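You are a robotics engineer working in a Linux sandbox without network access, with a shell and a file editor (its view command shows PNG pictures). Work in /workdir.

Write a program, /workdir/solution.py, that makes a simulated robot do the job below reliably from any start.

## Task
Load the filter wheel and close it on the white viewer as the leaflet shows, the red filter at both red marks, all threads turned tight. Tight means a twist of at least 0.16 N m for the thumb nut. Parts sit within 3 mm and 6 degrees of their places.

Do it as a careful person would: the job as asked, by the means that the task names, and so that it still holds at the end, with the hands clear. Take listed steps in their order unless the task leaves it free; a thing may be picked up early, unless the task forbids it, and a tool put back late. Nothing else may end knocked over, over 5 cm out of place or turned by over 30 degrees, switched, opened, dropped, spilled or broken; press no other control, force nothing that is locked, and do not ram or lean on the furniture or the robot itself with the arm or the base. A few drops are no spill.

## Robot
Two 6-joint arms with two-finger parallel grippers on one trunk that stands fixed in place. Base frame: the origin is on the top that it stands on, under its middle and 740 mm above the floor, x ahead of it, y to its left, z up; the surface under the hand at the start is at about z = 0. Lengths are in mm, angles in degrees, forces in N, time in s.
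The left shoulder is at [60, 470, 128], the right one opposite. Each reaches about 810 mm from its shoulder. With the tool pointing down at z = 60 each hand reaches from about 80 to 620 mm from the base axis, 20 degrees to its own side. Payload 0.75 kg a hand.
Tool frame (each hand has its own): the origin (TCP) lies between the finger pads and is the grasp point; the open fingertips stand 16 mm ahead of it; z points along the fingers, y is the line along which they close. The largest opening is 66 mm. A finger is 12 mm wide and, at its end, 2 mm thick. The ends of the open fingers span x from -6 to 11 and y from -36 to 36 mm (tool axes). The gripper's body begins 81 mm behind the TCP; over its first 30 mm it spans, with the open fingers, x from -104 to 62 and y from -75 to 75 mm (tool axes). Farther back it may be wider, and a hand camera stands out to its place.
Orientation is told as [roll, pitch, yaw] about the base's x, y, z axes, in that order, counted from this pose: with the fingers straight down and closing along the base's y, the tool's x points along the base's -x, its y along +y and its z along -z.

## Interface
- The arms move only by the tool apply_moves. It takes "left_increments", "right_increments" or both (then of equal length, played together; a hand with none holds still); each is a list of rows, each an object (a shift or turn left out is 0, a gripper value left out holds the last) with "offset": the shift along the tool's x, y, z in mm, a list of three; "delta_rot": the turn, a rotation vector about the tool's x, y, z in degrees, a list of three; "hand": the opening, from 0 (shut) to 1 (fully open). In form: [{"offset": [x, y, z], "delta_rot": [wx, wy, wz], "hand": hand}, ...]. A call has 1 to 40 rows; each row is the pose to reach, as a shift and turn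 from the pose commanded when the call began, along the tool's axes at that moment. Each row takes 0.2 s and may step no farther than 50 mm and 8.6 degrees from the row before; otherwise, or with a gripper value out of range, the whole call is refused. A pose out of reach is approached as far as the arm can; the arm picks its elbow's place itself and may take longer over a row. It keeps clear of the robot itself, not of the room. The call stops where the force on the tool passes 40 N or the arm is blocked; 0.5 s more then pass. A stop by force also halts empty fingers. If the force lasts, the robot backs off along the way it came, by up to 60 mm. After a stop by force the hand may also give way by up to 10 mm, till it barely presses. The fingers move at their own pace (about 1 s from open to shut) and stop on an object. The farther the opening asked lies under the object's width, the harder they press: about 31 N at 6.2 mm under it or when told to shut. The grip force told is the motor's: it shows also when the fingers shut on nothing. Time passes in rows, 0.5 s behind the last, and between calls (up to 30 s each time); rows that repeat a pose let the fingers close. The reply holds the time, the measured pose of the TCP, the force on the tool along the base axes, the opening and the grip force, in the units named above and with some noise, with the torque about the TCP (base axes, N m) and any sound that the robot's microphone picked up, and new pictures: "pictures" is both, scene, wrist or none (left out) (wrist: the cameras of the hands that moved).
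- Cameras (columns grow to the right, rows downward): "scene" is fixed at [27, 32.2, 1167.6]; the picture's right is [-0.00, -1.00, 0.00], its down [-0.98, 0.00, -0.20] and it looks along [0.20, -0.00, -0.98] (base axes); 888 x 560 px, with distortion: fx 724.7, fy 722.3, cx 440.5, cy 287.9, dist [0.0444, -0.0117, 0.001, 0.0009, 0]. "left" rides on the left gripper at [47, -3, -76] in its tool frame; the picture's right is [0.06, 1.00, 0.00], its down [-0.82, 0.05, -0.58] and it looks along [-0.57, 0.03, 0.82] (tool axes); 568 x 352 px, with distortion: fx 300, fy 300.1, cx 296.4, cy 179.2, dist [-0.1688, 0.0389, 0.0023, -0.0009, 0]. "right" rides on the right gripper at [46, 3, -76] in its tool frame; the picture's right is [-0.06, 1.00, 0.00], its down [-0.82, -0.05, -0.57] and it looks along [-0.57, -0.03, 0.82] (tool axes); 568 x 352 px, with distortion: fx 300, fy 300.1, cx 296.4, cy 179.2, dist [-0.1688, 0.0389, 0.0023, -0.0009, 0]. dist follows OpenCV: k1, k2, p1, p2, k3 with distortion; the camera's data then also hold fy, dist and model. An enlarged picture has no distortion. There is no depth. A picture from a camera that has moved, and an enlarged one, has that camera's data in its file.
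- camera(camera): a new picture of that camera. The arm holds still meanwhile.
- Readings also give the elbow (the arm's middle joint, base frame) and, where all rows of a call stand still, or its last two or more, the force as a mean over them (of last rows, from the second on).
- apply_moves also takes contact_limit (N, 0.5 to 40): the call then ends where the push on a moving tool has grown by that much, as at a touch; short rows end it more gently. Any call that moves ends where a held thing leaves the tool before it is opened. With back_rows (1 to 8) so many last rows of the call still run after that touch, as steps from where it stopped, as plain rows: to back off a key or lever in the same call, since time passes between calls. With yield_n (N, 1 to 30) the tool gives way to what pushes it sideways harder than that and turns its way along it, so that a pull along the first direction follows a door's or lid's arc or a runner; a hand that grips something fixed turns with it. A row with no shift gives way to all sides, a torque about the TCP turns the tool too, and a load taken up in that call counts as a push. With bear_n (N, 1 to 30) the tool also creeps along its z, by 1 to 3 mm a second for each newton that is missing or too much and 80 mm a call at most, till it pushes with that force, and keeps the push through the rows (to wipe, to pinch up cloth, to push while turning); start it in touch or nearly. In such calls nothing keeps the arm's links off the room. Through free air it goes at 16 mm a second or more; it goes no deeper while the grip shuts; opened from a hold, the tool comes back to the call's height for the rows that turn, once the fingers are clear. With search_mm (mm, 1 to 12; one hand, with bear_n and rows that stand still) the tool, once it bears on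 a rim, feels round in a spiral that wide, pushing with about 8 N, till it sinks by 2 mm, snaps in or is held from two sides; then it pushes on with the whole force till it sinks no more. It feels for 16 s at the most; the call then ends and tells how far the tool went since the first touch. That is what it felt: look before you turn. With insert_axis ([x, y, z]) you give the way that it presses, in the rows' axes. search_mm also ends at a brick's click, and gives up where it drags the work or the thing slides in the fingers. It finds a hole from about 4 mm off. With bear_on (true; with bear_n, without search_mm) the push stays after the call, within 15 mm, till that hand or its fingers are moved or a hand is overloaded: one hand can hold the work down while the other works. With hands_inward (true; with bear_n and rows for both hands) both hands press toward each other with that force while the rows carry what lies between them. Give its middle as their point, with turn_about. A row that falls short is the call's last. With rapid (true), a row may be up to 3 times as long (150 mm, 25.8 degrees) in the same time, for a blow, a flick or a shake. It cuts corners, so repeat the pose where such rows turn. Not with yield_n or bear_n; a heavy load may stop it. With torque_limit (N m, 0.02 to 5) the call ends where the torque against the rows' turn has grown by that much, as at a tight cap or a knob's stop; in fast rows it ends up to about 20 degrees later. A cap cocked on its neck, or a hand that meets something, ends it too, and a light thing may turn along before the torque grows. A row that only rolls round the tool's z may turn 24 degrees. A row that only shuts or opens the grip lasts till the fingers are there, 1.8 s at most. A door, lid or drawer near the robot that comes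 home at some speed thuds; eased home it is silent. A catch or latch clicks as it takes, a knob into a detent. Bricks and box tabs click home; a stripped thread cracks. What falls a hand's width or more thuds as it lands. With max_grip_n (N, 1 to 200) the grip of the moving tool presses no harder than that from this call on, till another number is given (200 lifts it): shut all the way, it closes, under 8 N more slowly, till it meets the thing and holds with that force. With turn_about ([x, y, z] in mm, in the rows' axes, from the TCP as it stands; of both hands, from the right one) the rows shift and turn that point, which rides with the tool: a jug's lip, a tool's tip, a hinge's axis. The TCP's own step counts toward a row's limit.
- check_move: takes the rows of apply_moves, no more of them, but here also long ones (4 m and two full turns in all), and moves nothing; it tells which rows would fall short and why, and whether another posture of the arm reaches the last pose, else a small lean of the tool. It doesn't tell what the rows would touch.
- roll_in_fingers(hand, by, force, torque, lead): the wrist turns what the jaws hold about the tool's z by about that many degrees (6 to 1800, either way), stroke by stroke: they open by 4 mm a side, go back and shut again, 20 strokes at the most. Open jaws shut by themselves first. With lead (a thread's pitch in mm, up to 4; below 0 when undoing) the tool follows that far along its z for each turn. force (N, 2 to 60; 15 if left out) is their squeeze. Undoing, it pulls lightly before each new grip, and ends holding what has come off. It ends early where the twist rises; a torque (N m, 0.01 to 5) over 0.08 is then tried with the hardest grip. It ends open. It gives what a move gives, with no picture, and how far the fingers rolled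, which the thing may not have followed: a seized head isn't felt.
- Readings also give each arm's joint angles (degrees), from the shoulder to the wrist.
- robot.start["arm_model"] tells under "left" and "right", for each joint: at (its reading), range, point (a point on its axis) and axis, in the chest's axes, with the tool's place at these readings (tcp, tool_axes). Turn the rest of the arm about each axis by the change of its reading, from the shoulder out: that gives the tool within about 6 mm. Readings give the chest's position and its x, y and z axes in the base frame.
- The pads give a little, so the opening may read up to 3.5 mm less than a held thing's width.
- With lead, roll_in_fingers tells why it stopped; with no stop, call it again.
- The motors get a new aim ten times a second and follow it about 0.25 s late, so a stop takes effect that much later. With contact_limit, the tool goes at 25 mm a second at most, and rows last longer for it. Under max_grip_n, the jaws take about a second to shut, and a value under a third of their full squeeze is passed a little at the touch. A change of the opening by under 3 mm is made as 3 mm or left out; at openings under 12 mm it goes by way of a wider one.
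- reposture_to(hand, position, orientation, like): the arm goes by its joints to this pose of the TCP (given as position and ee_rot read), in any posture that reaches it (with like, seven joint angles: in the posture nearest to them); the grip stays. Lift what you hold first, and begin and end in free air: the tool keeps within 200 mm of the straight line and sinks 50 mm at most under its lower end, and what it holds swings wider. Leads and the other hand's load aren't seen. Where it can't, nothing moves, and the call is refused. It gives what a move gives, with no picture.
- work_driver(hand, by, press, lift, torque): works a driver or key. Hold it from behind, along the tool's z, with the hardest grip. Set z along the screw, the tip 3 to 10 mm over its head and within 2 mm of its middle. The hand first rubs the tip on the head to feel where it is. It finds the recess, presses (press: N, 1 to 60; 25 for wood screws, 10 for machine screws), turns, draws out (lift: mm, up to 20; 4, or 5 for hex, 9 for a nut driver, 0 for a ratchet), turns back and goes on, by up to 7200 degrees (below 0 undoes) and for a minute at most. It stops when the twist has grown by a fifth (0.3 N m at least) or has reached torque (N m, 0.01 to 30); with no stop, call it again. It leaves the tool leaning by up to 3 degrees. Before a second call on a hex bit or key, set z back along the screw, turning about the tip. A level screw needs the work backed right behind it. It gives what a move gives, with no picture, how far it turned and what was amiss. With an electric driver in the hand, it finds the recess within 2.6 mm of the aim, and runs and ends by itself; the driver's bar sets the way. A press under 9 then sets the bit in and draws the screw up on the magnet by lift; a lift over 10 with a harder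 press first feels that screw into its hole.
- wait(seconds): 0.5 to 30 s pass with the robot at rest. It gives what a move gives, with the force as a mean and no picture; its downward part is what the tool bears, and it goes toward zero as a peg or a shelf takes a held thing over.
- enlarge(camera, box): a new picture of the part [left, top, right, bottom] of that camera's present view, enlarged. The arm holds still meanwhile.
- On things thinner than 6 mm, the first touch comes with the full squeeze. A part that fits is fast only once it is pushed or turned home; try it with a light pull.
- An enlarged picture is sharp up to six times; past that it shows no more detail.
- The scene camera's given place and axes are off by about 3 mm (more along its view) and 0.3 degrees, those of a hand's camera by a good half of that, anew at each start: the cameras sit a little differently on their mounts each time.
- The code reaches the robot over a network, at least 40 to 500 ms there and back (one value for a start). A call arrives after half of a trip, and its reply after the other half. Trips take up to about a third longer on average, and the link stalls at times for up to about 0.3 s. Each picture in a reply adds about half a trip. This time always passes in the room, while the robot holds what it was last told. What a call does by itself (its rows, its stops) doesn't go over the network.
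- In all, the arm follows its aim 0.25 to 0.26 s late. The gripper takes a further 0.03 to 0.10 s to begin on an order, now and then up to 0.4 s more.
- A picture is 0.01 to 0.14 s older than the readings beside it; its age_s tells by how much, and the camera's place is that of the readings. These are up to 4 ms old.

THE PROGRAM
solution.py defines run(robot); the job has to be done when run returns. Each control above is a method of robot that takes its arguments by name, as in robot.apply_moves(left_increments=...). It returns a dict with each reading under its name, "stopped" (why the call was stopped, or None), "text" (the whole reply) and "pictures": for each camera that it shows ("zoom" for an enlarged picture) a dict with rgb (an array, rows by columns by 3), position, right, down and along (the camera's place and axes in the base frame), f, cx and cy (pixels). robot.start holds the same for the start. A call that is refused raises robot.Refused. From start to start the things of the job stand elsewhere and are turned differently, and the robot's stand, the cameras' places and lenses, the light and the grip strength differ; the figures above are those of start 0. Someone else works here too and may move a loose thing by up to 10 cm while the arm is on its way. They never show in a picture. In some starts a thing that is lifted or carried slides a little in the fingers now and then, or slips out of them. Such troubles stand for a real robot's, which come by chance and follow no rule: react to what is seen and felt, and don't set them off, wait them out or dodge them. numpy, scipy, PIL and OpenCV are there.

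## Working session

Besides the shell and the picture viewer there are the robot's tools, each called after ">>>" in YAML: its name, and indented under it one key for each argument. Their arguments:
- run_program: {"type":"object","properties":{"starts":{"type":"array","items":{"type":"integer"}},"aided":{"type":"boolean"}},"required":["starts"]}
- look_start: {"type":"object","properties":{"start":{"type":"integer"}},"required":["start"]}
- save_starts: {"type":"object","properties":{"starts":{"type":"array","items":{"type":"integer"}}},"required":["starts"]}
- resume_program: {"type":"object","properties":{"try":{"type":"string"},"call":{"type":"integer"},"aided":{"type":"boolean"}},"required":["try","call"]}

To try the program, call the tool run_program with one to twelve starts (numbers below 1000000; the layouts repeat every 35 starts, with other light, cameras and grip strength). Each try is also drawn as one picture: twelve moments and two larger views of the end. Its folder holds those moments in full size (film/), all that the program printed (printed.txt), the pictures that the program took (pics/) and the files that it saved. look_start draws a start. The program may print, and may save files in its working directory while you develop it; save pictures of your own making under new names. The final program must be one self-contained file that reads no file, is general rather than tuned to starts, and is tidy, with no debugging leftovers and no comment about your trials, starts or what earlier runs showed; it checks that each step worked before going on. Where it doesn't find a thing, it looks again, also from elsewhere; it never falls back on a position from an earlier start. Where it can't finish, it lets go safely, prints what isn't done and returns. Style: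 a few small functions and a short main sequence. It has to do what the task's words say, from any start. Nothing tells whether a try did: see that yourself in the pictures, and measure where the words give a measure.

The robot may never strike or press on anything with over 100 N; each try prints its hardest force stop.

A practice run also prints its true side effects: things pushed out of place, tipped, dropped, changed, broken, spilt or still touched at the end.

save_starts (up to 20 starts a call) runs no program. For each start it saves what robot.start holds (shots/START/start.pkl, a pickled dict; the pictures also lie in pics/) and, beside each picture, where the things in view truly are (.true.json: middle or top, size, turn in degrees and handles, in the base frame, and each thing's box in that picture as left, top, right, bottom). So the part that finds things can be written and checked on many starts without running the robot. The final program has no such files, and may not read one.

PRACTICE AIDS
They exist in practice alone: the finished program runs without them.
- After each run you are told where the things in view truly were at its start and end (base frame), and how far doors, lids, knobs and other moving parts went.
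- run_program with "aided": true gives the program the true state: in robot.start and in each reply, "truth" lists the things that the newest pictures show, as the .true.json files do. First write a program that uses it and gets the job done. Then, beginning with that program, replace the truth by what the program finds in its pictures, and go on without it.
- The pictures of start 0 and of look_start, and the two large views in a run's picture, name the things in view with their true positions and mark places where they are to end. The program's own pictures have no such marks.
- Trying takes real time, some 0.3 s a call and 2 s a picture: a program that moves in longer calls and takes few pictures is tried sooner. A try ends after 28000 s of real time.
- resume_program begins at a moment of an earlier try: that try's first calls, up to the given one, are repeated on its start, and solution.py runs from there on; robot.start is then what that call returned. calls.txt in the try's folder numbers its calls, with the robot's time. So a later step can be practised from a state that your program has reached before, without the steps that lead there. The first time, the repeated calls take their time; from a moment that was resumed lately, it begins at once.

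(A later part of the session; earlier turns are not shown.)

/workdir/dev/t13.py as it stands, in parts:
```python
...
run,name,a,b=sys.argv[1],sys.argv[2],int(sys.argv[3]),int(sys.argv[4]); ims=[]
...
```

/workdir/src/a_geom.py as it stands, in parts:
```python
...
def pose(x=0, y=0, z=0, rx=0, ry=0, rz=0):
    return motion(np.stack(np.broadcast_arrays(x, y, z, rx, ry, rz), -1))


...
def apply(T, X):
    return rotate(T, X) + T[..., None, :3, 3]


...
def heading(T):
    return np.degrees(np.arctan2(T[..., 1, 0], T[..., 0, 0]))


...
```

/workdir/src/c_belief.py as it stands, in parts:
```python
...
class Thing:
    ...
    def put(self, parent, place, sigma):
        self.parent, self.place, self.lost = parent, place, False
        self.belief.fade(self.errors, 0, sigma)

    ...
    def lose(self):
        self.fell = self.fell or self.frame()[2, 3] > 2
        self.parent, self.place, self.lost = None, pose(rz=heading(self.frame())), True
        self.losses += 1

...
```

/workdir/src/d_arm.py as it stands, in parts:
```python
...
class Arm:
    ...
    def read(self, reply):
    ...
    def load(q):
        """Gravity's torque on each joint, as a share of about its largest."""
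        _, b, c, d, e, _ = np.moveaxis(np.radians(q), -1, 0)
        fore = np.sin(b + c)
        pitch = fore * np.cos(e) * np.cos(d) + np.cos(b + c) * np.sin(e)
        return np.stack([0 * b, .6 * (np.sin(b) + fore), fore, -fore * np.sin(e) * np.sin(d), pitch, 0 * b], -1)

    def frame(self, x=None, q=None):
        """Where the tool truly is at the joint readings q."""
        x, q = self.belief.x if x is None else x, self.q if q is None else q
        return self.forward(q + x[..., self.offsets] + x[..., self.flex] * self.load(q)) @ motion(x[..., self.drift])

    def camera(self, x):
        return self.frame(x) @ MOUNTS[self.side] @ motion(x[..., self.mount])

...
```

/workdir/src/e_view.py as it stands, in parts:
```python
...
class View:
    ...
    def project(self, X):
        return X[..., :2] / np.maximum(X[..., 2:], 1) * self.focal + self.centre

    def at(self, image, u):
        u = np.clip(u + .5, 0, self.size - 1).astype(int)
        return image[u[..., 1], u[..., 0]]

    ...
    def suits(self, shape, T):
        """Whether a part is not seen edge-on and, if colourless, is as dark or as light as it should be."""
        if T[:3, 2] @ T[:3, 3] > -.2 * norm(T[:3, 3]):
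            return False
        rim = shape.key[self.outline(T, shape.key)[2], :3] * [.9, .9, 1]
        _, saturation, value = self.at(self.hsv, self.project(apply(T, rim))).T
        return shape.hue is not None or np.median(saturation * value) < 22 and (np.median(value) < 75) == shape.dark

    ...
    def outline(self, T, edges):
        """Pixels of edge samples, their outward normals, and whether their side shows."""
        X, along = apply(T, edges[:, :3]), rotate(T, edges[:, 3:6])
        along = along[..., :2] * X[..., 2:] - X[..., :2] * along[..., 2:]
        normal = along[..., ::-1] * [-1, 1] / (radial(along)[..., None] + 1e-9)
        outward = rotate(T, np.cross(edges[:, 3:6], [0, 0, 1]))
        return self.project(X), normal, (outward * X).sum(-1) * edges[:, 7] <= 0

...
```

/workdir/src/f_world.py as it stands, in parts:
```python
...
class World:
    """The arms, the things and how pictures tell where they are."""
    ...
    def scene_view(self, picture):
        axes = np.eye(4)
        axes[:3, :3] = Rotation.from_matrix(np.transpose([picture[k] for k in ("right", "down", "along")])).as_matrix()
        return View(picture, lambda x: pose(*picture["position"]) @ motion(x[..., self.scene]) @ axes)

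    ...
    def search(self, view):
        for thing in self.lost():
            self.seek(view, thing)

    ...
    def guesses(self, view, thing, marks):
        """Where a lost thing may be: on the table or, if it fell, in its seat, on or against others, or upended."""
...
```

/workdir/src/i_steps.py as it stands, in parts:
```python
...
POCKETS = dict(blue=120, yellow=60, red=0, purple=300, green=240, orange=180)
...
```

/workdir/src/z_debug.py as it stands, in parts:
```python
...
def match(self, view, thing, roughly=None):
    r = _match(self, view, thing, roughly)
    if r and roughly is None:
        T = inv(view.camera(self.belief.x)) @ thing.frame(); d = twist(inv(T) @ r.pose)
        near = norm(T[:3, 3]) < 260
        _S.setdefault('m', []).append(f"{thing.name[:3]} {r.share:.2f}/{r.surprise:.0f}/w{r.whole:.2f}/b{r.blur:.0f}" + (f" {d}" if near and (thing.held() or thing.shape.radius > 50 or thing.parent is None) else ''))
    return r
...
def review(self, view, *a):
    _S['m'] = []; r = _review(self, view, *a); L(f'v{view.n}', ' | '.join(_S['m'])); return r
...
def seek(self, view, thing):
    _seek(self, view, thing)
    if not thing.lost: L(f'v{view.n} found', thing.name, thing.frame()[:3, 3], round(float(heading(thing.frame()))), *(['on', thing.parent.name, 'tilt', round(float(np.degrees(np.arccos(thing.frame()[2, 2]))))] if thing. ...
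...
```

```bash
cd /workdir && cat src/b_shapes.py src/c_belief.py src/h_job.py; cat dev/lib.py; cat src/z_debug.py
```

```text
# ----------------------------------------------------------------- the parts
# An edge sample is: point, tangent, contrast (1: brighter, or more coloured, outside;
# -1: inside; 0: either) and the side from which it shows (NEAR, FAR or 0: any).

NEAR, FAR = 1, -1
SIX = pose(rz=np.arange(6) * 60)[:, :2, 0]
HUES = dict(red=0, orange=25, yellow=51, green=130, blue=222, purple=277)


def circle(r, z, sign, side=0, at=(0, 0), spacing=1.5):
    a = np.linspace(0, 2 * np.pi, int(2 * np.pi * r / spacing), endpoint=False)
    c, s = np.cos(a), np.sin(a)
    return np.stack(np.broadcast_arrays(at[0] + r * c, at[1] + r * s, z, -s, c, 0, sign, side), 1)


def polygon(corners, z, sign, side=0, spacing=1.5):
    P = np.c_[corners, np.broadcast_to(z, len(corners))]
    return np.array([[*a + (b - a) * t, *(b - a) / norm(b - a), sign, side]
                     for a, b in zip(P, np.roll(P, -1, 0)) for t in np.arange(.12, .9, spacing / norm(b - a))])


def square(half, z, sign, side):
    return polygon(half * np.array([[1, 1], [-1, 1], [-1, -1], [1, -1]]), z, sign, side)


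def hexagon(across, z, sign, side=0):
    return polygon(SIX * across / 3 ** .5, z, sign, side)


def holes(r, z, sign, side=0):
    return np.vstack([circle(r, z, sign, side, 52 * c) for c in SIX])


def sixfold(X):
    """Distance from the nearest hole's axis, and across the hub's flats from its middle."""
    a, r = wrap(np.arctan2(X[..., 1], X[..., 0]), np.pi / 3), radial(X)
    return np.hypot(r * np.cos(a) - 52, r * np.sin(a)), r * np.cos(abs(a) - np.pi / 6)


def viewer_solid(X):
    box = abs(X[..., :2]).max(-1) < np.minimum(87.5, 125 - X[..., 2])
    post = radial(X) < np.select([X[..., 2] < 42, X[..., 2] < 75], [16, 6], 3)
    return box & (X[..., 2] < 40) | post


def wheel_solid(X):
    (hole, hub), z = sixfold(X), X[..., 2]
    return (z < 9) & (radial(X) < 78) & (hole > np.where(z < 3, 17, 20.3)) | (hub < np.minimum(14, 42.5 - z))


def cover_solid(X):
    hole, hub = sixfold(X)
    return (radial(X) < np.where(X[..., 2] < 3, 78, 21.5)) & (hole > 17) & (hub > 14.4)


def filter_solid(X):
    return (radial(X) < 19.6) & ((radial(X) > 17.8) | (X[..., 2] < 5))


def nut_solid(X):
    return radial(X) < np.where(X[..., 2] < 3, 19, np.minimum(14.8, 31 - X[..., 2]))


def leaflet_solid(X):
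    return (abs(X[..., 1]) < 210) & (X[..., 0] > .585 * X[..., 2] + 2)


@dataclass
class Shape:
    key: np.ndarray      # edges that are found without knowing how the part is turned
    more: np.ndarray     # its other edges
    solid: Callable
    blocks: tuple        # what a hand keeps clear of: half side, radius round it, top
    radius: float
    period: float = 0    # turn after which it looks the same; 0 if the turn needn't be sought
    faint: float = .1    # least contrast of an edge
    pivot: float = 0     # x of the key's middle
    hue: float = None
    dark: bool = False

    @property
    def top(self):
        return self.blocks[-1][2]


VIEWER = Shape(
    np.vstack([circle(19, 40.9, 1, at=(52, 0)), circle(16.6, 40.9, -1, at=(52, 0))]),
    np.vstack([square(87.4, 38.6, -1, FAR), square(88, 1.5, 0, NEAR), circle(16, 42.6, 0, FAR),
               circle(16, 40.5, 1, NEAR), polygon([[79.2, 0], [86.2, -5.2], [86.2, 5.2]], 40.9, 1)]),
    viewer_solid, ((88, 0, 41), (0, 6, 88)), 124, period=360, faint=.03, pivot=52)
WHEEL = Shape(
    np.vstack([circle(78, 9, 1, FAR), circle(78, 0, 1, NEAR)]),
    np.vstack([holes(17, 0, -1, FAR), holes(17, 3, -1, NEAR), hexagon(25, 30, -1, FAR), circle(6.2, 30, 1)]),
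    wheel_solid, ((0, 78, 9), (0, 16.2, 30)), 78, period=60, faint=.05, dark=True)
COVER = Shape(
    np.vstack([circle(78, 3, 0, FAR), circle(78, 0, 0, NEAR), circle(22, 3, 1, NEAR)]),
    np.vstack([holes(17, 0, 0, FAR), holes(17, 3, 0, NEAR), hexagon(28.7, 16, 0), circle(21.5, 15.6, 0, FAR)]),
    cover_solid, ((0, 78, 3), (0, 22, 16)), 78, period=60, faint=.015)
NUT = Shape(
    np.vstack([circle(19, 1, 1, NEAR), circle(14.3, 17, 1, FAR)]),
    np.vstack([circle(19, 3, 1, FAR), circle(19, 3, 1, NEAR, spacing=3), circle(4.3, 18, 1)]),
    nut_solid, ((0, 19, 3), (0, 15, 18)), 19, faint=.08, dark=True)
LEAFLET = Shape(
    polygon([[3, 211], [3, -211], [155, -211], [155, 211]], [5, 5, 265, 265], -1, spacing=10),
    np.empty((0, 8)), leaflet_solid, ((0, -999, 265),), 300, faint=.03)
FILTERS = {colour: Shape(np.vstack([circle(20, 14.5, -1, FAR), circle(20, .5, -1, NEAR)]), circle(17.5, 15, 0, NEAR),
                         filter_solid, ((0, 20, 15),), 20, faint=.06, hue=hue) for colour, hue in HUES.items()}


# ------------------------------------------------------------ what is known

class Belief:
    """Kalman filter whose state is made of blocks of six errors each."""

    def __init__(self):
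        self.x, self.P = np.zeros(0), np.zeros((0, 0))

    def block(self, sigma):
        self.x, self.P = np.pad(self.x, (0, 6)), np.pad(self.P, (0, 6))
        block = slice(len(self.x) - 6, len(self.x))
        self.fade(block, 0, sigma)
        return block

    def fade(self, block, keep, sigma):
        """Keep a share of a block's errors and add fresh uncertainty."""
        self.x[block] *= keep
        self.P[block] *= keep
        self.P[:, block] *= keep
        self.P[block, block] += np.diag(np.square(sigma))

    def predict(self, frame):
        """The pose that frame(state) gives, its Jacobian and its covariance."""
        T = frame(self.x + np.eye(len(self.x) + 1, len(self.x), -1) * 1e-3)
        J = twist(inv(T[0]) @ T[1:]).T * 1e3
        return T[0], J, J @ self.P @ J.T + 1e-6 * np.eye(6)

    def update(self, frame, fitted, weight):
        """Take in a pose that was fitted to edges with the given information matrix."""
        T, J, C = self.predict(frame)
        loose = C + FIT_NOISE
        goal = T @ motion(C @ inv(loose) @ twist(inv(T) @ fitted))
        for _ in range(3):
            self.x = self.x + self.P @ J.T @ inv(C) @ twist(inv(frame(self.x)) @ goal)
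        P = self.P - self.P @ J.T @ weight @ inv(np.eye(6) + loose @ weight) @ J @ self.P
        self.P = (P + P.T) / 2


FIT_NOISE = np.diag(np.square([.15, .15, .25, .25, .25, .15]))
ANYWHERE = (40, 40, .3, .1, .1, 10)      # of a thing on the table
ASKEW = (2, 2, 3, 4, 4, 5)               # of a thing in or on its seat
FALLEN = (20, 20, 8, 12, 12, 10)         # of a thing that has fallen onto others


class Thing:
    """A part: on the table, in a hand or on another part."""

    def __init__(self, belief, name, shape):
        self.belief, self.name, self.shape = belief, name, shape
        self.edges = np.vstack([shape.key, shape.more])
        self.errors = belief.block(ANYWHERE)
        self.parent, self.place = None, np.eye(4)
        self.lost, self.fell, self.losses = True, False, 0
        self.seat = None     # the parent and the place on it that it is being brought to

    def put(self, parent, place, sigma):
        self.parent, self.place, self.lost = parent, place, False
        self.belief.fade(self.errors, 0, sigma)

    def loosen(self, sigma, pivot=0):
        """Add uncertainty; tilts are about a point at the height pivot."""
        lever = np.eye(6)
        lever[0, 4], lever[1, 3] = np.radians([-pivot, pivot])
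        self.belief.P[self.errors, self.errors] += lever * np.square(sigma) @ lever.T

    def lose(self):
        self.fell = self.fell or self.frame()[2, 3] > 2
        self.parent, self.place, self.lost = None, pose(rz=heading(self.frame())), True
        self.losses += 1

    def local(self, x=None):
        return self.place @ motion((self.belief.x if x is None else x)[..., self.errors])

    def frame(self, x=None):
        return self.parent.frame(x) @ self.local(x) if self.parent else self.local(x)

    def held(self):
        return isinstance(self.parent, Arm)

    def root(self):
        """The lowest part of the stack that this one is in."""
        return self.parent.root() if isinstance(self.parent, Thing) else self

    def jolt(self, size):
        """Allow for a shift that may have come about unnoticed."""
        if self.held():
            self.loosen(size * np.array([.6, .6, 5, 7, 7, 3]), pivot=.72 * self.shape.top)
        elif self.parent and self.shape.hue is not None:
            self.loosen(size * np.array([1, 1, 3, 7, 7, 0]))
            self.parent.loosen((0, 0, 0, 0, 0, 5))
        else:
            self.root().loosen(size * np.array([4, 4, 0, 0, 0, 3]))
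            self.loosen((0, 0, 0, 0, 0, 5))


def frame_of(parent):
    return parent.frame() if parent else np.eye(4)


# -------------------------------------------------------------------- moving

TUCKED = np.array([0, -5, 95, 0, 85, 0])
# Hand poses to look round from: bearing from the shoulder toward the middle, distance, height, tilt, turn.
PARKED = (-25, 240, 300, -12, 0)
LOOKOUTS = [(-45, 240, 300, -12, 0), (-10, 200, 200, -25, 0), (55, 240, 300, -12, 0), (35, 200, 200, -25, 0),
            (62, 240, 300, -12, 50), (60, 360, 300, 0, 0), (0, 360, 300, 0, 0), (30, 360, 300, 0, 0)]


class Robot:
    """Moves and looks, keeping the world up to date."""

    def __init__(self, robot):
        self.robot, self.world = robot, World(robot.start)

    def call(self, control, **arguments):
        try:
            reply = getattr(self.robot, control)(**arguments)
        except self.robot.Refused as refusal:
            raise Trouble(f"a call was refused: {refusal}") from refusal
        for arm in self.world.arms:
            if arm.side + "_position" in reply:
                arm.read(reply)
            if arm.side + "_increments" in arguments and reply["stopped"]:
                arm.slack = -SAG * arm.load(arm.q)
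        return reply

    def move(self, paths, pace=.7, pressing=False, **options):
        """Lead each arm through its list of joint readings."""
        plans = {arm: arm.rows(path, pace) for arm, path in paths.items()}
        count = max(map(len, plans.values()))
        for rows in np.split(np.arange(count), np.arange(40, count, 40)):
            increments = {arm.side + "_increments": arm.increments([steps[min(i, len(steps) - 1)] for i in rows])
                          for arm, steps in plans.items()}
            reply = self.call("apply_moves", **increments, **options)
            for arm, steps in plans.items():
                q, arm.slack = steps[min(rows[-1], len(steps) - 1)]
                if pressing and not reply["stopped"]:
                    arm.slack = arm.slack + q - arm.q
            if reply["stopped"]:
                raise Trouble("a move was stopped: " + reply["stopped"])

    def reaches(self, arm, *goals):
        """Whether the robot would let an arm go through these tool poses."""
        rows = arm.increments(arm.rows([arm.aim(goal) for goal in goals], 1)[-40:])
        return "fall short" not in self.robot.check_move(**{arm.side + "_increments": rows})["text"]

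    def grip(self, arm, opening, force=200):
        arm.opening = opening
        self.call("apply_moves", **{arm.side + "_increments": [dict(hand=opening / 66)] * 2}, max_grip_n=force)

    def roll(self, arm, angle, step=20, **options):
        """Turn the tool about its own axis; two rows at the end let the readings come to rest."""
        angles = [*np.linspace(0, angle, int(abs(angle) / step) + 2)[1:], angle, angle]
        rows = [dict(delta_rot=[0, 0, float(a)]) for a in angles]
        return self.call("apply_moves", **{arm.side + "_increments": rows}, **options)

    def route(self, arm, goal):
        """Joint readings that lead to a tool pose; the arm draws in on its way as far as is needed."""
        points = hand_points(arm.opening)[0]
        for thing in self.world.known():
            if thing.parent is arm:
                points = np.vstack([points, apply(thing.local(), circle(thing.shape.radius, 0, 0, spacing=20)[:, :3])])
        end, routes = arm.aim(goal), []
        for share in (0, .2, .4, .7, 1):
            path = [q + share * (TUCKED - q) * [0, 1, 1, 1, 1, 0] for q in (arm.q, end) if share] + [end]
            along = np.concatenate([np.linspace(a, b, 25) for a, b in zip([arm.q] + path, path)])
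            gaps = room(self.world, apply(arm.frame(q=along), points)).min(-1)
            routes.append((min(gaps.min(), gaps[0] - 3, gaps[-1] - 3, 15) - 2 * share, share, path))
        return max(routes)[2]

    def travel(self, arm, *goals):
        """Go round whatever is in the way to the first tool pose, and straight on to the others."""
        self.move({arm: self.route(arm, goals[0]) + [arm.aim(goal) for goal in goals[1:]]})

    def rise(self, arm, by=None, then=()):
        """Straight up, by default until the hand is clear of everything, and then on to other poses."""
        tool = arm.frame()
        goals = [raised(tool, (by or headroom(tool)) * share / 3) for share in (1, 2, 3)]
        self.move({arm: [arm.aim(goal) for goal in (*goals, *then)]})

    def settle(self, arm, goal, tolerance):
        """Bring the tool to its goal, in as many small moves as friction calls for. True if it gets there."""
        for _ in range(5):
            if (abs(twist(inv(goal) @ arm.frame())) < tolerance).all():
                return True
            self.move({arm: [arm.nudge(goal, np.eye(4))]})
        if (abs(twist(inv(goal) @ arm.frame())) < 2 * np.array(tolerance)).all():
            return True
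        arm.balked.append(arm.aim(goal))
        return False

    def look(self, arm, aim=None, within=300):
        """Take a picture with a hand's camera and fit what it shows. Tells what track() said of each thing."""
        view = self.world.hand_view(arm, self.call("camera", camera=arm.side)["pictures"][arm.side])
        self.world.belief.fade(arm.drift, 1, DRIFT / 4)
        return view, self.world.review(view, within, aim)

    def scene_views(self):
        picture = self.call("camera", camera="scene")["pictures"]["scene"]
        whole = self.world.scene_view(picture)
        yield whole
        eye = inv(whole.camera(self.world.belief.x))
        for x, y in np.mgrid[140:441:300, -400:401:400].reshape(2, -1).T:
            corners = np.array([[x + a, y + b, 0] for a in (-230, 230) for b in (-280, 280)])
            corners = whole.project(apply(eye, corners))
            corners = (corners - whole.centre + [picture["cx"], picture["cy"]]).clip(0, picture["rgb"].shape[1::-1])
            if np.ptp(corners, axis=0).min() > 40:
                box = np.r_[corners.min(0), corners.max(0)].astype(int).tolist()
                yield self.world.scene_view(self.call("enlarge", camera="scene", box=box)["pictures"]["zoom"])

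    @staticmethod
    def lookout(arm, bearing, distance, height, tilt, turn):
        inward = -np.sign(arm.base[1])
        place = pose(*arm.base[:2], rz=inward * bearing) @ pose(distance, 0, height, rz=inward * turn)
        return place @ pose(ry=-tilt) @ DOWN

    def looks_round(self, first):
        """Views from all cameras, with the hands at one lookout after the other."""
        for number, spot in enumerate(np.roll(LOOKOUTS, -first, 0)):
            self.move({arm: self.route(arm, self.lookout(arm, *spot)) for arm in self.world.arms})
            for view in self.scene_views() if number % 2 == 0 else ():
                self.world.review(view)
                yield view
            for arm in self.world.arms:
                yield self.look(arm, within=2000)[0]

    def survey(self, *things):
        """Look round until the places of these things are known. True if they are.

        What has been lost more than once is sought from other lookouts first, lest the same view mislead again.
        """
        views = self.looks_round(2 * max((thing.losses - 1 for thing in self.world.lost() if thing.losses), default=0))
        while any(thing and thing.root().lost for thing in things):
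            view = next(views, None)
            if view is None:
                return False
            self.world.search(view)
        return True

    def find(self, *things):
        if not self.survey(*things):
            raise Trouble("not found: " + ", ".join(thing.name for thing in self.world.lost()))

    def make_way(self, busy=None):
        """Swing the idle arms away from the middle."""
        for arm in self.world.arms:
            if arm is not busy and abs(arm.q[0]) > 30:
                self.travel(arm, self.lookout(arm, *PARKED))
import glob,pickle,time,json,sys
exec(''.join(open(f).read() for f in sorted(glob.glob('/workdir/src/[a-y]_*.py'))))
np.set_printoptions(precision=2,suppress=True,linewidth=170)
ST=[0,1,3,4,8,9,10,14,19,21,29,32]
NAMES=dict(leaflet='leaflet',viewer='filter viewer',wheel='filter wheel',cover='wheel cover',nut='thumb nut',**{c:c+' filter' for c in HUES})
def truepose(name,t):
    t=t[NAMES[name]]
    if name=='leaflet': return pose(*t['centre'][:2],rz=t['yaw']+90)@pose(-96.5)
    return pose(*t['centre'][:2],rz=t['yaw']-90)
def tile(ims,n):
    h=max(i.shape[0] for i in ims); w=max(i.shape[1] for i in ims)
    ims=[np.pad(i,((0,h-i.shape[0]),(0,w-i.shape[1]),(0,0))) for i in ims]
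    while len(ims)%n: ims.append(ims[0]*0)
    return np.vstack([np.hstack(ims[i:i+n]) for i in range(0,len(ims),n)])
def draw(w,view,z=1,names=None,gain=1):
    im=cv2.resize((255*(view.rgb/255)**(1/gain)).astype(np.uint8),None,fx=z,fy=z,interpolation=cv2.INTER_CUBIC); eye=inv(view.camera(w.belief.x))
    sol=[(eye@t.frame(),t.shape) for t in w.known()]
    cs,_=cv2.findContours(cv2.resize(view.free.astype(np.uint8),None,fx=z,fy=z,interpolation=0),cv2.RETR_LIST,cv2.CHAIN_APPROX_SIMPLE); cv2.drawContours(im,cs,-1,(0,120,255),1)
    for t in w.known():
        if names and t.name not in names: continue
        T=eye@t.frame(); E=view.visible(T,t.edges,sol)
        if not len(E): continue
        u=view.outline(T,E)[0]; p,n,f=view.trace(t.shape,E,T,1.5); g=f&(abs(((p-u)*n).sum(1))<1)
        for a,b in zip(u,g): cv2.circle(im,tuple((((a+.5)*z-.5)*16).astype(int)),16,(0,255,0) if b else (255,0,255),-1,shift=4)
    return im
def save(name,im): cv2.imwrite('/workdir/tmp/'+name+'.png',im[:,:,::-1])
_START=None
def snap(run,n):
    global _START
    p,side,st=pickle.load(open(f'/workdir/runs/{run}/v{n:03d}.pkl','rb')); p['rgb']=cv2.imdecode(p['rgb'],1)
    if _START is None: _START=pickle.load(open('/workdir/shots/0/start.pkl','rb'))
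    w=World(_START); w.belief.x,w.belief.P=st['x'],st['P']; A={a.side:a for a in w.arms}
    for a,(q,wd,sl,op) in zip(w.arms,st['arms']): a.q,a.width,a.slack,a.opening=q,wd,sl,op
    for k,(par,pl,attrs) in st['things'].items(): t=w.things[k]; t.parent=None if par is None else A.get(par) or w.things[par]; t.place=pl; vars(t).update(attrs)
    return w,(w.hand_view(A[side],p) if side else w.scene_view(p))


# ---- development only
import pickle, time, traceback, os
np.set_printoptions(precision=1, suppress=True, linewidth=200)
_log = open('log.txt', 'w'); _S = dict(t=0, n=0, calls=0, depth=0, w=None)
def L(*a): print(f"{_S['t']:.0f} c{_S['calls']}", ' ' * _S['depth'], *a, file=_log, flush=True)
def _state(w):
    return dict(x=w.belief.x.copy(), P=w.belief.P.copy(), arms=[(a.q, a.width, a.slack, a.opening) for a in w.arms],
                things={n: (None if t.parent is None else getattr(t.parent, 'side', None) or t.parent.name, t.place, {k: v for k, v in vars(t).items() if isinstance(v, (bool, int, float, np.bool_))}) for n, t in w.things.items()})
_call = Robot.call
_moves = []
def call(self, control, **kw):
    _S['w'] = self.world
    r = _call(self, control, **kw); _S['t'] = r.get('time_s', _S['t']); _S['calls'] += 1; _S['r'] = r
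    if r.get('truth'): L('TRUTH', ' | '.join(f"{t['name'][:9]} {t['centre']} y{t['yaw']} t{t.get('tilt')}" for t in r['truth'] if np.hypot(*(np.array(t['centre'][:2]) - self.world.things['viewer'].frame()[:2, 3])) < 100))
    if r.get('stopped'): L('STOPPED', r['stopped'])
    for line in r['text'].split('\n'):
        if control == 'roll_in_fingers' or not any(line.startswith(k) for k in ('time_s', 'left_', 'right_', 'chest', 'left joints', 'right joints', 'picture', 'truth')) and line.strip() and control not in ('camera', 'enlarge'): L('TEXT', line[:260])
    return r
Robot.call = call
_move = Robot.move
def move(self, paths, *a, **kw):
    before = {arm: (arm.q, arm.slack) for arm in paths}
    r = _move(self, paths, *a, **kw)
    for arm, p in paths.items():
        _moves.append((arm.side, *before[arm], p[-1], arm.q, len(p), kw.get('pressing', False), _S['t']))
        if VERBOSE: L('mv', arm.side[0], np.round(p[-1] - before[arm][0], 2).tolist(), 'miss', np.round(arm.q - p[-1], 2).tolist(), 'F', _S['r'][arm.side + '_ft_force'])
    return r
Robot.move = move
_View = View.__init__
def vinit(self, picture, camera, arm=None):
    _View(self, picture, camera, arm); _S['n'] += 1; self.n = _S['n']
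    p = dict(picture); p['rgb'] = cv2.imencode('.png', p['rgb'], [cv2.IMWRITE_PNG_COMPRESSION, 1])[1]
    pickle.dump((p, arm and arm.side, _state(_S['w'])), open(f'v{self.n:03d}.pkl', 'wb'))
View.__init__ = vinit
_match = World.match
def match(self, view, thing, roughly=None):
    r = _match(self, view, thing, roughly)
    if r and roughly is None:
        T = inv(view.camera(self.belief.x)) @ thing.frame(); d = twist(inv(T) @ r.pose)
        near = norm(T[:3, 3]) < 260
        _S.setdefault('m', []).append(f"{thing.name[:3]} {r.share:.2f}/{r.surprise:.0f}/w{r.whole:.2f}/b{r.blur:.0f}" + (f" {d}" if near and (thing.held() or thing.shape.radius > 50 or thing.parent is None) else ''))
    return r
World.match = match
_review = World.review
def review(self, view, *a):
    _S['m'] = []; r = _review(self, view, *a); L(f'v{view.n}', ' | '.join(_S['m'])); return r
World.review = review
_doubt = World.doubt
def doubt(self, arm): L('DOUBT', arm.side); _doubt(self, arm)
World.doubt = doubt
_circling = circling
def circling(arm, thing, seat, radius): L('circle', thing.name, radius); return _circling(arm, thing, seat, radius)
_seek = World.seek
def seek(self, view, thing):
    _seek(self, view, thing)
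    if not thing.lost: L(f'v{view.n} found', thing.name, thing.frame()[:3, 3], round(float(heading(thing.frame()))), *(['on', thing.parent.name, 'tilt', round(float(np.degrees(np.arccos(thing.frame()[2, 2]))))] if thing.parent else []))
World.seek = seek
_settle = Robot.settle
def settle(self, arm, goal, *a, **kw):
    c = _S['calls']; r = _settle(self, arm, goal, *a, **kw); L('settle', _S['calls'] - c, twist(inv(goal) @ arm.frame())); return r
Robot.settle = settle
_roll = Robot.roll
def roll_(self, arm, angle, *a, **kw):
    f = arm.q[5]; r = _roll(self, arm, angle, *a, **kw); L('roll', round(float(angle), 1), 'got', round(float(arm.q[5] - f), 1), 'Mz', r[arm.side + '_torque'][2], 'w', arm.width, r[arm.side + '_grip_force'], 'nutz', round(float(_S['w'].things['nut'].local()[2, 3]), 1)); return r
Robot.roll = roll_
_misfit = misfit
def misfit(thing, seat):
    r = _misfit(thing, seat); L('misfit', thing.name, np.array(r), twist(inv(seat) @ thing.frame())); return r
def _wrap(name):
    f = globals()[name]
    def g(*a, **kw):
        L('>', name, *[getattr(x, 'name', None) or x.side for x in a if isinstance(x, (Thing, Arm))]); _S['depth'] += 1
        try: r = f(*a, **kw)
        except Trouble as e: L('TROUBLE', e); raise
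        finally: _S['depth'] -= 1
        if name == 'clasp': L('width', a[1].width, 'q', a[1].q)
        if name == 'line_up': L('<', 'line_up False' if r is None else twist(inv(a[2].frame() @ a[3]) @ a[1].parent.frame(q=r) @ a[1].local()), 'over', round(float((inv(a[2].frame() @ a[3]) @ a[1].frame())[2, 3]), 1))
        elif isinstance(r, (bool, float, np.floating, np.bool_)): L('<', name, r)
        if name in ('install', 'turn_to_mark'): T = _S['w'].things; L('wheelyaw', round(float(wrap(heading(inv(T['viewer'].frame()) @ _S['w'].face(T['wheel']).frame()), 60)), 1))
        return r
    globals()[name] = g
for _n in 'install sight line_up approach clasp pick_up lower let_go carry release seated put_aside screw_on tighten turn_to_mark recover waystation draw_near by_the_hub'.split():
    if _n in globals(): _wrap(_n)
_run = run
def run(robot):
    try: _run(robot)
    except Exception: L(traceback.format_exc()); print(traceback.format_exc()[-300:])
    pickle.dump((_moves, {k: v for k, v in robot.start.items() if k != 'pictures'}, _state(_S['w'])), open('end.pkl', 'wb'))
VERBOSE = True

_reaches = Robot.reaches
def reaches(self, arm, *goals):
    raw = self.robot
    class Spy:
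        def check_move(_, **kw):
            r = raw.check_move(**kw); _S['calls'] += 1; _S['rep'] = r['text']; return r
    self.robot = Spy()
    try: r = _reaches(self, arm, *goals)
    finally: self.robot = raw
    if not r: L('reaches', r, arm.aim(goals[-1]), repr(_S['rep'][:150]))
    return r
Robot.reaches = reaches
```

```bash
cd /workdir && ls runs/049_start191/pics | grep png | tr '\n' ' '; echo; sed -n 245,330p runs/049_start191/calls.txt | cut -c1-200
```

```text
000_left.png 000_right.png 000_scene.png 003_scene.png 004_zoom.png 006_zoom.png 008_zoom.png 010_zoom.png 011_zoom.png 013_zoom.png 014_left.png 016_right.png 018_left.png 019_right.png 022_scene.png 023_zoom.png 024_zoom.png 026_zoom.png 027_zoom.png 028_zoom.png 030_zoom.png 031_left.png 032_right.png 037_left.png 039_left.png 042_left.png 046_left.png 048_left.png 052_left.png 056_left.png 058_left.png 063_left.png 068_left.png 074_left.png 081_left.png 083_left.png 085_left.png 090_left.png 093_left.png 096_left.png 098_left.png 102_left.png 105_left.png 108_left.png 110_left.png 112_left.png 117_left.png 119_left.png 123_left.png 126_left.png 129_left.png 133_left.png 135_left.png 138_left.png 141_left.png 145_left.png 149_right.png 152_right.png 155_right.png 159_right.png 162_right.png 164_right.png 167_right.png 171_right.png 176_right.png 178_right.png 181_right.png 185_right.png 187_right.png 191_right.png 193_right.png 196_right.png 199_right.png 202_right.png 204_right.png 208_right.png 210_right.png 214_right.png 218_left.png 221_left.png 223_left.png 226_left.png 230_left.png 232_left.png 234_left.png 238_left.png 240_left.png 245_left.png 248_right.png 251_right.png 253_right.png 257_right.png 260_right.png 262_right.png 264_right.png 268_right.png 273_right.png 276_left.png 280_left.png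 282_left.png 284_left.png 286_left.png 288_left.png 292_left.png 296_right.png 299_right.png 301_right.png 304_right.png 309_scene.png 312_left.png 315_left.png 317_left.png 323_left.png 326_left.png 328_left.png 332_left.png 336_left.png 338_scene.png 339_zoom.png 340_zoom.png 341_zoom.png 342_zoom.png 343_zoom.png 344_zoom.png 345_left.png 346_right.png 348_left.png 349_right.png 351_scene.png 352_zoom.png 353_zoom.png 354_zoom.png 355_zoom.png 356_zoom.png 357_zoom.png 358_left.png 359_right.png 361_left.png 362_right.png 364_scene.png 365_zoom.png 366_zoom.png 367_zoom.png 368_zoom.png 369_zoom.png 370_zoom.png 371_left.png 372_right.png 374_left.png 375_right.png 377_scene.png 379_left.png 381_scene.png 382_zoom.png 383_zoom.png 384_zoom.png 385_zoom.png 386_zoom.png 387_zoom.png 388_left.png 389_right.png 391_left.png 392_right.png 394_scene.png 395_zoom.png 396_zoom.png 397_zoom.png 398_zoom.png 399_zoom.png 400_zoom.png 401_left.png 402_right.png 404_left.png 405_right.png 407_scene.png 408_zoom.png 409_zoom.png 410_zoom.png 411_zoom.png 412_zoom.png 413_zoom.png 414_left.png 415_right.png 417_left.png 418_right.png 420_scene.png 421_zoom.png 422_zoom.png 423_zoom.png 424_zoom.png 425_zoom.png 426_zoom.png 427_left.png 428_right.png 430_left.png 431_right.png 438_left.png 441_scene.png 442_zoom.png 443_zoom.png 444_zoom.png 445_zoom.png 446_zoom.png 447_zoom.png 448_left.png 449_right.png 451_left.png 452_right.png 454_scene.png 455_zoom.png 456_zoom.png 457_zoom.png 458_zoom.png 459_zoom.png 460_zoom.png 461_left.png 462_right.png 464_left.png 465_right.png 467_scene.png 468_zoom.png 469_zoom.png 470_zoom.png 471_zoom.png 472_zoom.png 473_zoom.png 474_left.png 475_right.png 477_left.png 478_right.png 480_scene.png 481_zoom.png 482_zoom.png 483_zoom.png 484_zoom.png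 485_zoom.png 486_zoom.png 487_left.png 488_right.png 490_left.png 491_right.png 
245 428.6 s apply_moves
246 429.0 s camera
247 431.3 s apply_moves
248 431.6 s camera
249 433.8 s apply_moves
250 434.2 s camera
251 436.1 s apply_moves
252 437.6 s apply_moves
253 440.1 s apply_moves
254 440.5 s camera
255 446.7 s apply_moves
256 451.0 s apply_moves
257 451.4 s camera
258 452.3 s check_move
259 454.4 s apply_moves
260 454.8 s camera
261 456.4 s apply_moves
262 456.9 s camera
263 459.3 s apply_moves
264 460.7 s apply_moves
265 461.1 s camera
266 464.1 s apply_moves
267 466.3 s apply_moves
268 471.6 s apply_moves
269 472.0 s camera
270 478.3 s apply_moves
271 485.0 s apply_moves
272 485.4 s camera
273 487.0 s check_move
274 491.7 s apply_moves
275 492.1 s camera
276 494.4 s apply_moves
277 494.9 s camera
278 497.6 s apply_moves
279 503.6 s apply_moves
280 505.8 s apply_moves
281 508.5 s apply_moves
282 508.9 s camera
283 509.7 s check_move
284 511.6 s apply_moves
285 512.0 s camera
286 513.7 s apply_moves
287 514.0 s camera
288 515.5 s apply_moves
289 517.1 s apply_moves
290 518.6 s apply_moves
291 519.0 s camera
292 521.6 s apply_moves
293 524.4 s apply_moves
294 524.8 s camera
295 532.0 s apply_moves
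296 532.4 s camera
297 535.6 s enlarge
298 537.6 s enlarge
299 540.0 s enlarge
300 542.3 s enlarge
301 544.6 s enlarge
302 547.0 s enlarge
303 549.0 s camera
304 550.0 s camera
305 553.0 s apply_moves
306 553.5 s camera
307 554.5 s camera
308 558.6 s apply_moves
309 559.0 s camera
310 562.3 s enlarge
311 564.5 s enlarge
312 566.7 s enlarge
313 568.9 s enlarge
314 571.1 s enlarge
315 573.6 s enlarge
316 576.0 s camera
317 577.4 s camera
318 580.4 s apply_moves
319 580.8 s camera
320 581.7 s camera
321 586.2 s apply_moves
322 586.6 s camera
323 589.9 s enlarge
324 591.8 s enlarge
325 594.0 s enlarge
326 596.3 s enlarge
327 598.5 s enlarge
328 601.1 s enlarge
329 603.6 s camera
330 605.0 s camera
```

```bash
cd /workdir && cat > dev/m191.py <<'E'
import cv2,numpy as np
d='runs/049_start191/pics/'
names='273_right 276_left 280_left 282_left 284_left 286_left 288_left 292_left 296_right 299_right 301_right 304_right 312_left 315_left 317_left 323_left'.split()
ims=[]
for n in names:
    i=cv2.resize(cv2.imread(d+n+'.png'),(426,264),interpolation=cv2.INTER_AREA); cv2.putText(i,n,(5,18),0,.6,(0,0,255),2); ims.append(i)
cv2.imwrite('tmp/m191.png',np.vstack([np.hstack(ims[i:i+4]) for i in range(0,16,4)]))
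E
python3 dev/m191.py; ls runs/049_start191/pics | head -5
```

```text
000_left.json
000_left.png
000_right.json
000_right.png
000_scene.json
```

View /workdir/tmp/m191.png

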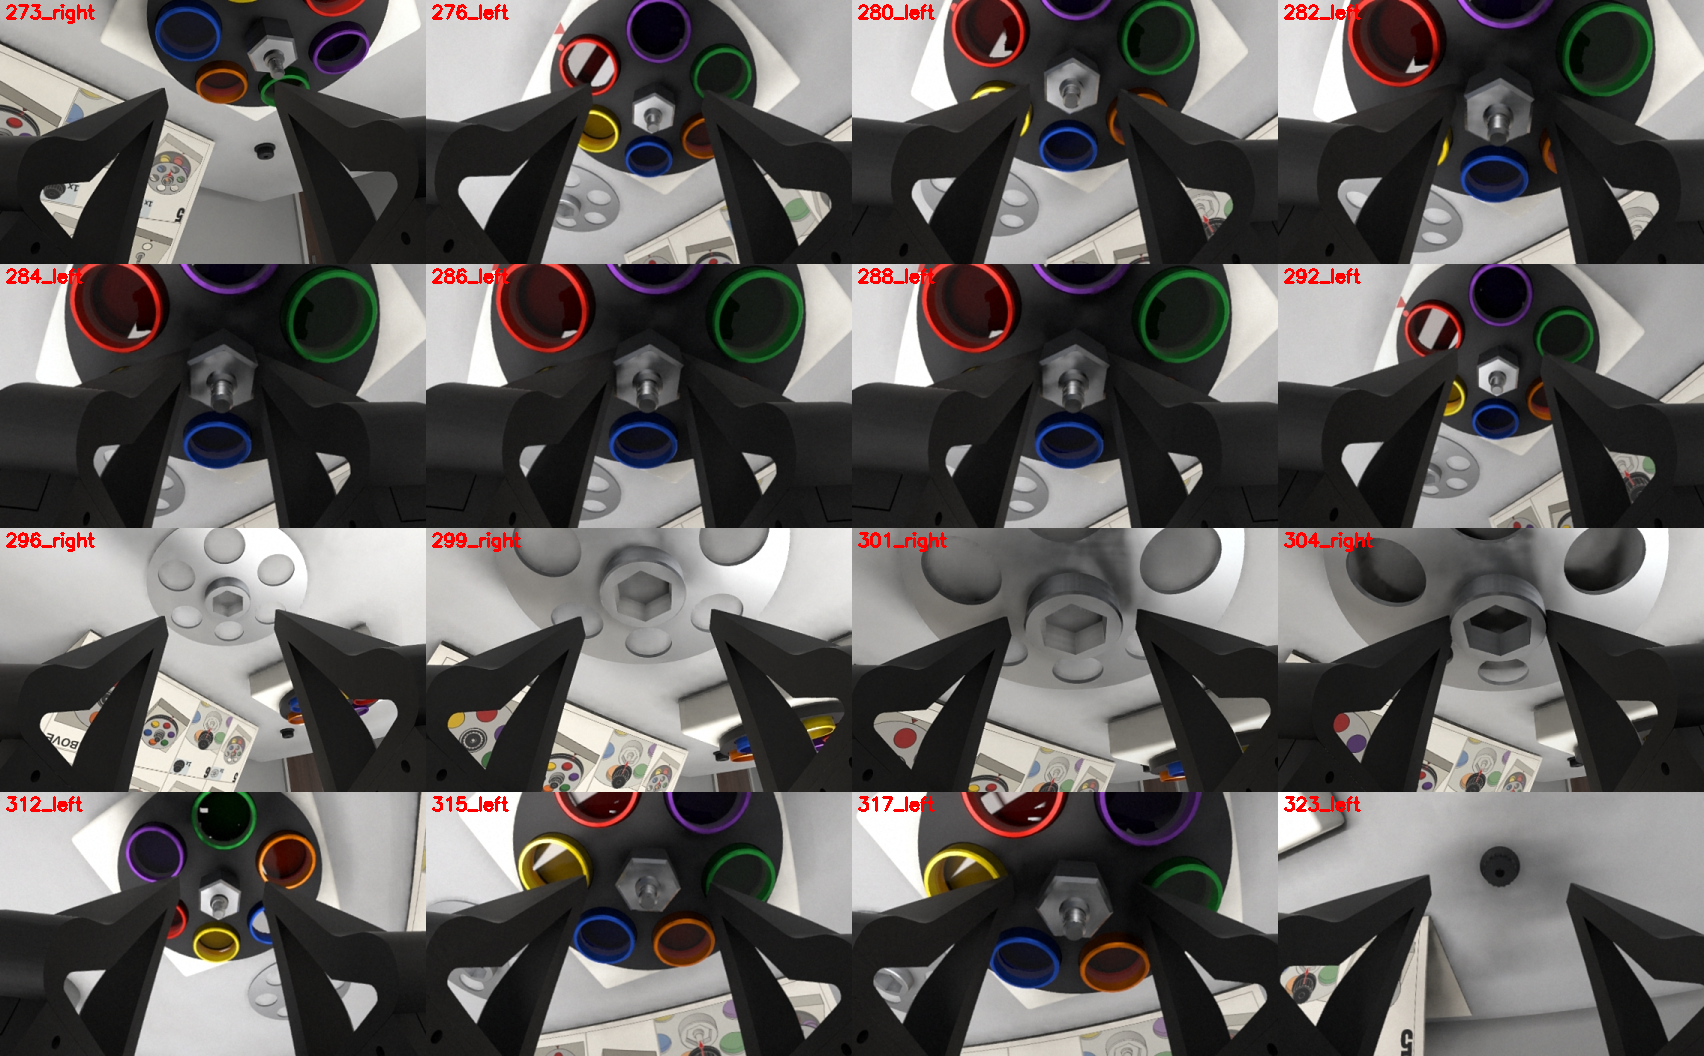

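```bash
cd /workdir && python3 -c "
import cv2,numpy as np
i=cv2.imread('runs/049_start191/pics/309_scene.png'); print(i.shape)
cv2.imwrite('tmp/a.png',cv2.resize(i[100:400,200:700],None,fx=2.4,fy=2.4,interpolation=cv2.INTER_CUBIC))"; cat runs/049_start191/pics/309_scene.json; cat dev/t13.py; cat dev/mkres.py
```

```text
(560, 888, 3)
{"position": [-506.3, -793.5, 1528.5], "right": [0.6814, -0.7319, 0.0], "down": [-0.5569, -0.5185, -0.6489], "along": [0.4749, 0.4422, -0.7609], "f": 758.7, "cx": 440.5, "cy": 287.9, "fy": 756.2, "dist": [0.0444, -0.0117, 0.001, 0.0009, 0], "model": "radial", "age_s": 0.094}exec(open('/workdir/dev/lib.py').read())
run,name,a,b=sys.argv[1],sys.argv[2],int(sys.argv[3]),int(sys.argv[4]); ims=[]
for n in range(a,b+1):
    w,v=snap(run,n); t=w.things[name]; t.fell=True; t.seat=(w.things['wheel'],pose(z=18) if name=='cover' else pose(z=3,rz=POCKETS.get(name,0))@pose(52))
    if not t.lost: continue
    t0=time.time(); w.review(v); w.seek(v,t)
    if t.lost: print(n,'-',round(time.time()-t0),end=' | '); continue
    T=t.frame(); m=w.match(v,t); print(n,t.parent and t.parent.name,apply(T,np.array([[0,0,t.shape.top/2]]))[0].round(),T[:3,2],f'{m.share:.2f}/{m.whole:.2f}/{m.score:.2f}',round(time.time()-t0),flush=True)
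# usage: mkres.py run viewno tailfile  -> solution.py that resumes with the belief saved at that view
import sys,pickle,base64,glob,zlib
run,n,tail=sys.argv[1:4]
st=pickle.load(open(f'/workdir/runs/{run}/v{int(n):03d}.pkl','rb'))[2]; start=pickle.load(open(f'/workdir/runs/{run}/end.pkl','rb'))[1]
start={k:v for k,v in start.items() if k!='text'}
blob=base64.b64encode(zlib.compress(pickle.dumps((start,st)))).decode()
src=''.join(open(f).read() for f in sorted(glob.glob('/workdir/src/[a-z]_*.py')))
src+=f'''
import base64,zlib
def resumed(raw):
    start,st=pickle.loads(zlib.decompress(base64.b64decode("{blob}")))
    R=Robot.__new__(Robot); R.robot=raw; R.world=w=World(start); _S['w']=w
    w.belief.x,w.belief.P=st['x'],st['P']; A={{a.side:a for a in w.arms}}
    for a,(q,wd,sl,op) in zip(w.arms,st['arms']): a.q,a.width,a.slack,a.opening=q,wd,sl,op
    for k,(par,pl,attrs) in st['things'].items(): t=w.things[k]; t.parent=None if par is None else A.get(par) or w.things[par]; t.place=pl; vars(t).update(attrs)
    R.call('wait',seconds=.5)
    return R
'''+open(tail).read()+'''
def _run(raw): probe(resumed(raw))
'''
open('/workdir/solution.py','w').write(src)
```

View /workdir/tmp/a.png

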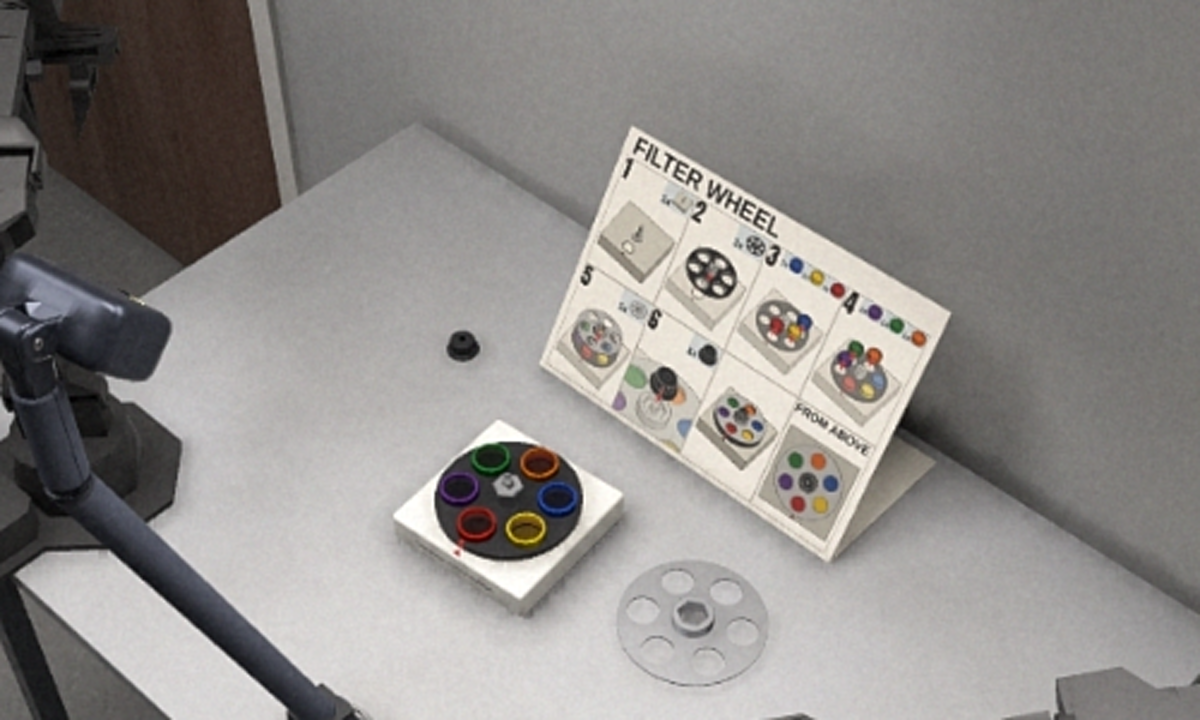

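```bash
cd /workdir && cat > dev/t191.py <<'E'
exec(open('/workdir/dev/lib.py').read())
d='/workdir/runs/049_start191/pics/'
def pic(n):
    p=json.load(open(d+n+'.json')); p['rgb']=cv2.imread(d+n+'.png')[:,:,::-1]; return p
w=World(pickle.load(open('/workdir/shots/0/start.pkl','rb')))
for n in '003_scene 004_zoom 006_zoom 008_zoom 010_zoom 011_zoom 013_zoom 022_scene 023_zoom 024_zoom 026_zoom 027_zoom 028_zoom 030_zoom'.split():
    v=w.scene_view(pic(n)); w.review(v); w.search(v)
T=w.things
for k,t in T.items(): print(k,t.lost,t.frame()[:3,3],heading(t.frame()))
T['wheel'].put(T['viewer'],pose(z=42),(.3,.3,.3,.3,.3,.5))
for c,a in POCKETS.items(): T[c].put(T['wheel'],pose(z=3,rz=a)@pose(52),(.3,.3,.3,.3,.3,.5))
c=T['cover']; c.lose(); c.fell=True; c.seat=(T['wheel'],pose(z=18))
v=w.scene_view(pic('309_scene')); print({t.name:s for t,s in w.review(v).items()})
size=2+78/25
for g in w.guesses(v,c,c.shape):
    c.put(*g); r=w.match(v,c,(size,size,99,99,99,4))
    if r: 
        rim = c.shape.key[v.outline(r.pose, c.shape.key)[2], :3] * [.9, .9, 1]
        val = v.at(v.hsv, v.project(apply(r.pose, rim)))[:,2]
        print(g[0] and g[0].name,(v.camera(w.belief.x)@r.pose)[:3,3],f'share {r.share:.2f} whole {r.whole:.2f} score {r.score:.2f} sur {r.surprise:.0f}',v.suits(c.shape,r.pose),np.percentile(val,[25,50,75]))
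c.lose(); w.seek(v,c); print(c.parent and c.parent.name,c.frame()[:3,3])
E
python3 dev/t191.py
```

```text
leaflet False [516.23  14.07   0.  ] -0.18827990013793666
viewer False [327.44  82.96  -0.08] -175.24582641796854
wheel False [226.12 303.9   -0.01] -165.84029261259988
cover False [ 362.94 -137.81    0.18] -2.1325421787522143
red True [0. 0. 0.] 1.8605814949567984e-08
orange False [ 491.29 -361.42   -0.04] 1.3350141778287397
yellow False [210.73 470.42  -0.  ] -12.64923884889289
green False [204.31 -84.12  -0.06] 3.379405037012617
blue False [498.63 429.25  -0.  ] -12.522432883815751
purple True [0. 0. 0.] 6.299371919696347e-09
nut False [479.76 307.88   0.  ] 5.94560690842486
{'wheel': True, 'leaflet': None, 'yellow': None, 'red': None, 'blue': None, 'purple': None, 'orange': None, 'green': None, 'nut': None, 'viewer': True}
None [ 365.85 -140.01    0.05] share 0.97 whole 0.97 score 0.46 sur 0 True [209.16 220.59 242.37]
None [ 281.46 -334.33    0.  ] share 0.47 whole 0.47 score 0.32 sur 0 True [ 63.91 122.06 143.8 ]
None [183.77 619.14   0.01] share 0.49 whole 0.49 score 0.38 sur 0 False [ 50.21  68.63 106.48]
None [ 248.37 -302.85    0.02] share 0.47 whole 0.46 score 0.29 sur 0 True [109.79 141.21 151.42]
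viewer [330.43  86.65  42.41] share 0.46 whole 0.15 score 0.64 sur 1 True [ 67.98  77.69 108.63]
viewer [328.24  83.83  42.57] share 0.86 whole 0.19 score 0.74 sur 1 False [65.91 73.43 94.09]
viewer [328.62  84.74  44.08] share 0.81 whole 0.30 score 0.75 sur 2 False [69.31 74.32 90.64]
None [431.66 189.25  14.  ] share 0.15 whole 0.07 score 0.02 sur 11 False [228.46 233.93 236.21]
None [434.12 -19.06  28.55] share 0.37 whole 0.37 score 0.15 sur 0 True [209.27 230.08 245.71]
None [426.52  59.97  18.86] share 0.52 whole 0.30 score 0.40 sur 10 False [221.78 232.3  265.73]
None [497.34  42.05  35.3 ] share 0.77 whole 0.55 score 0.56 sur 16 False [212.76 228.23 240.16]
wheel [325.74  81.59  54.5 ] share 0.73 whole 0.65 score 0.72 sur 5 True [70.55 76.08 94.37]
wheel [325.27  81.03  50.43] share 0.83 whole 0.36 score 0.75 sur 1 False [69.8  74.27 87.65]
wheel [325.53  81.26  49.95] share 0.68 whole 0.58 score 0.64 sur 5 False [69.69 74.18 88.73]
wheel [324.78  80.38  51.34] share 0.73 whole 0.63 score 0.55 sur 1 False [69.54 74.3  88.19]
wheel [324.13  79.75  52.41] share 0.72 whole 0.62 score 0.61 sur 2 False [69.57 74.33 90.01]
None [328.94   6.04  43.08] share 0.42 whole 0.28 score 0.29 sur 5 True [ 77.01 197.09 254.42]
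None [430.6  -21.43  26.17] share 0.38 whole 0.33 score 0.14 sur 2 True [203.53 232.75 247.05]
None [314.08  -2.38  40.12] share 0.46 whole 0.37 score 0.29 sur 2 True [ 91.31 197.52 256.06]
None [251.79  28.39  36.12] share 0.36 whole 0.33 score 0.29 sur 1 True [146.3  211.61 261.6 ]
wheel [325.69  81.57  54.58]
```

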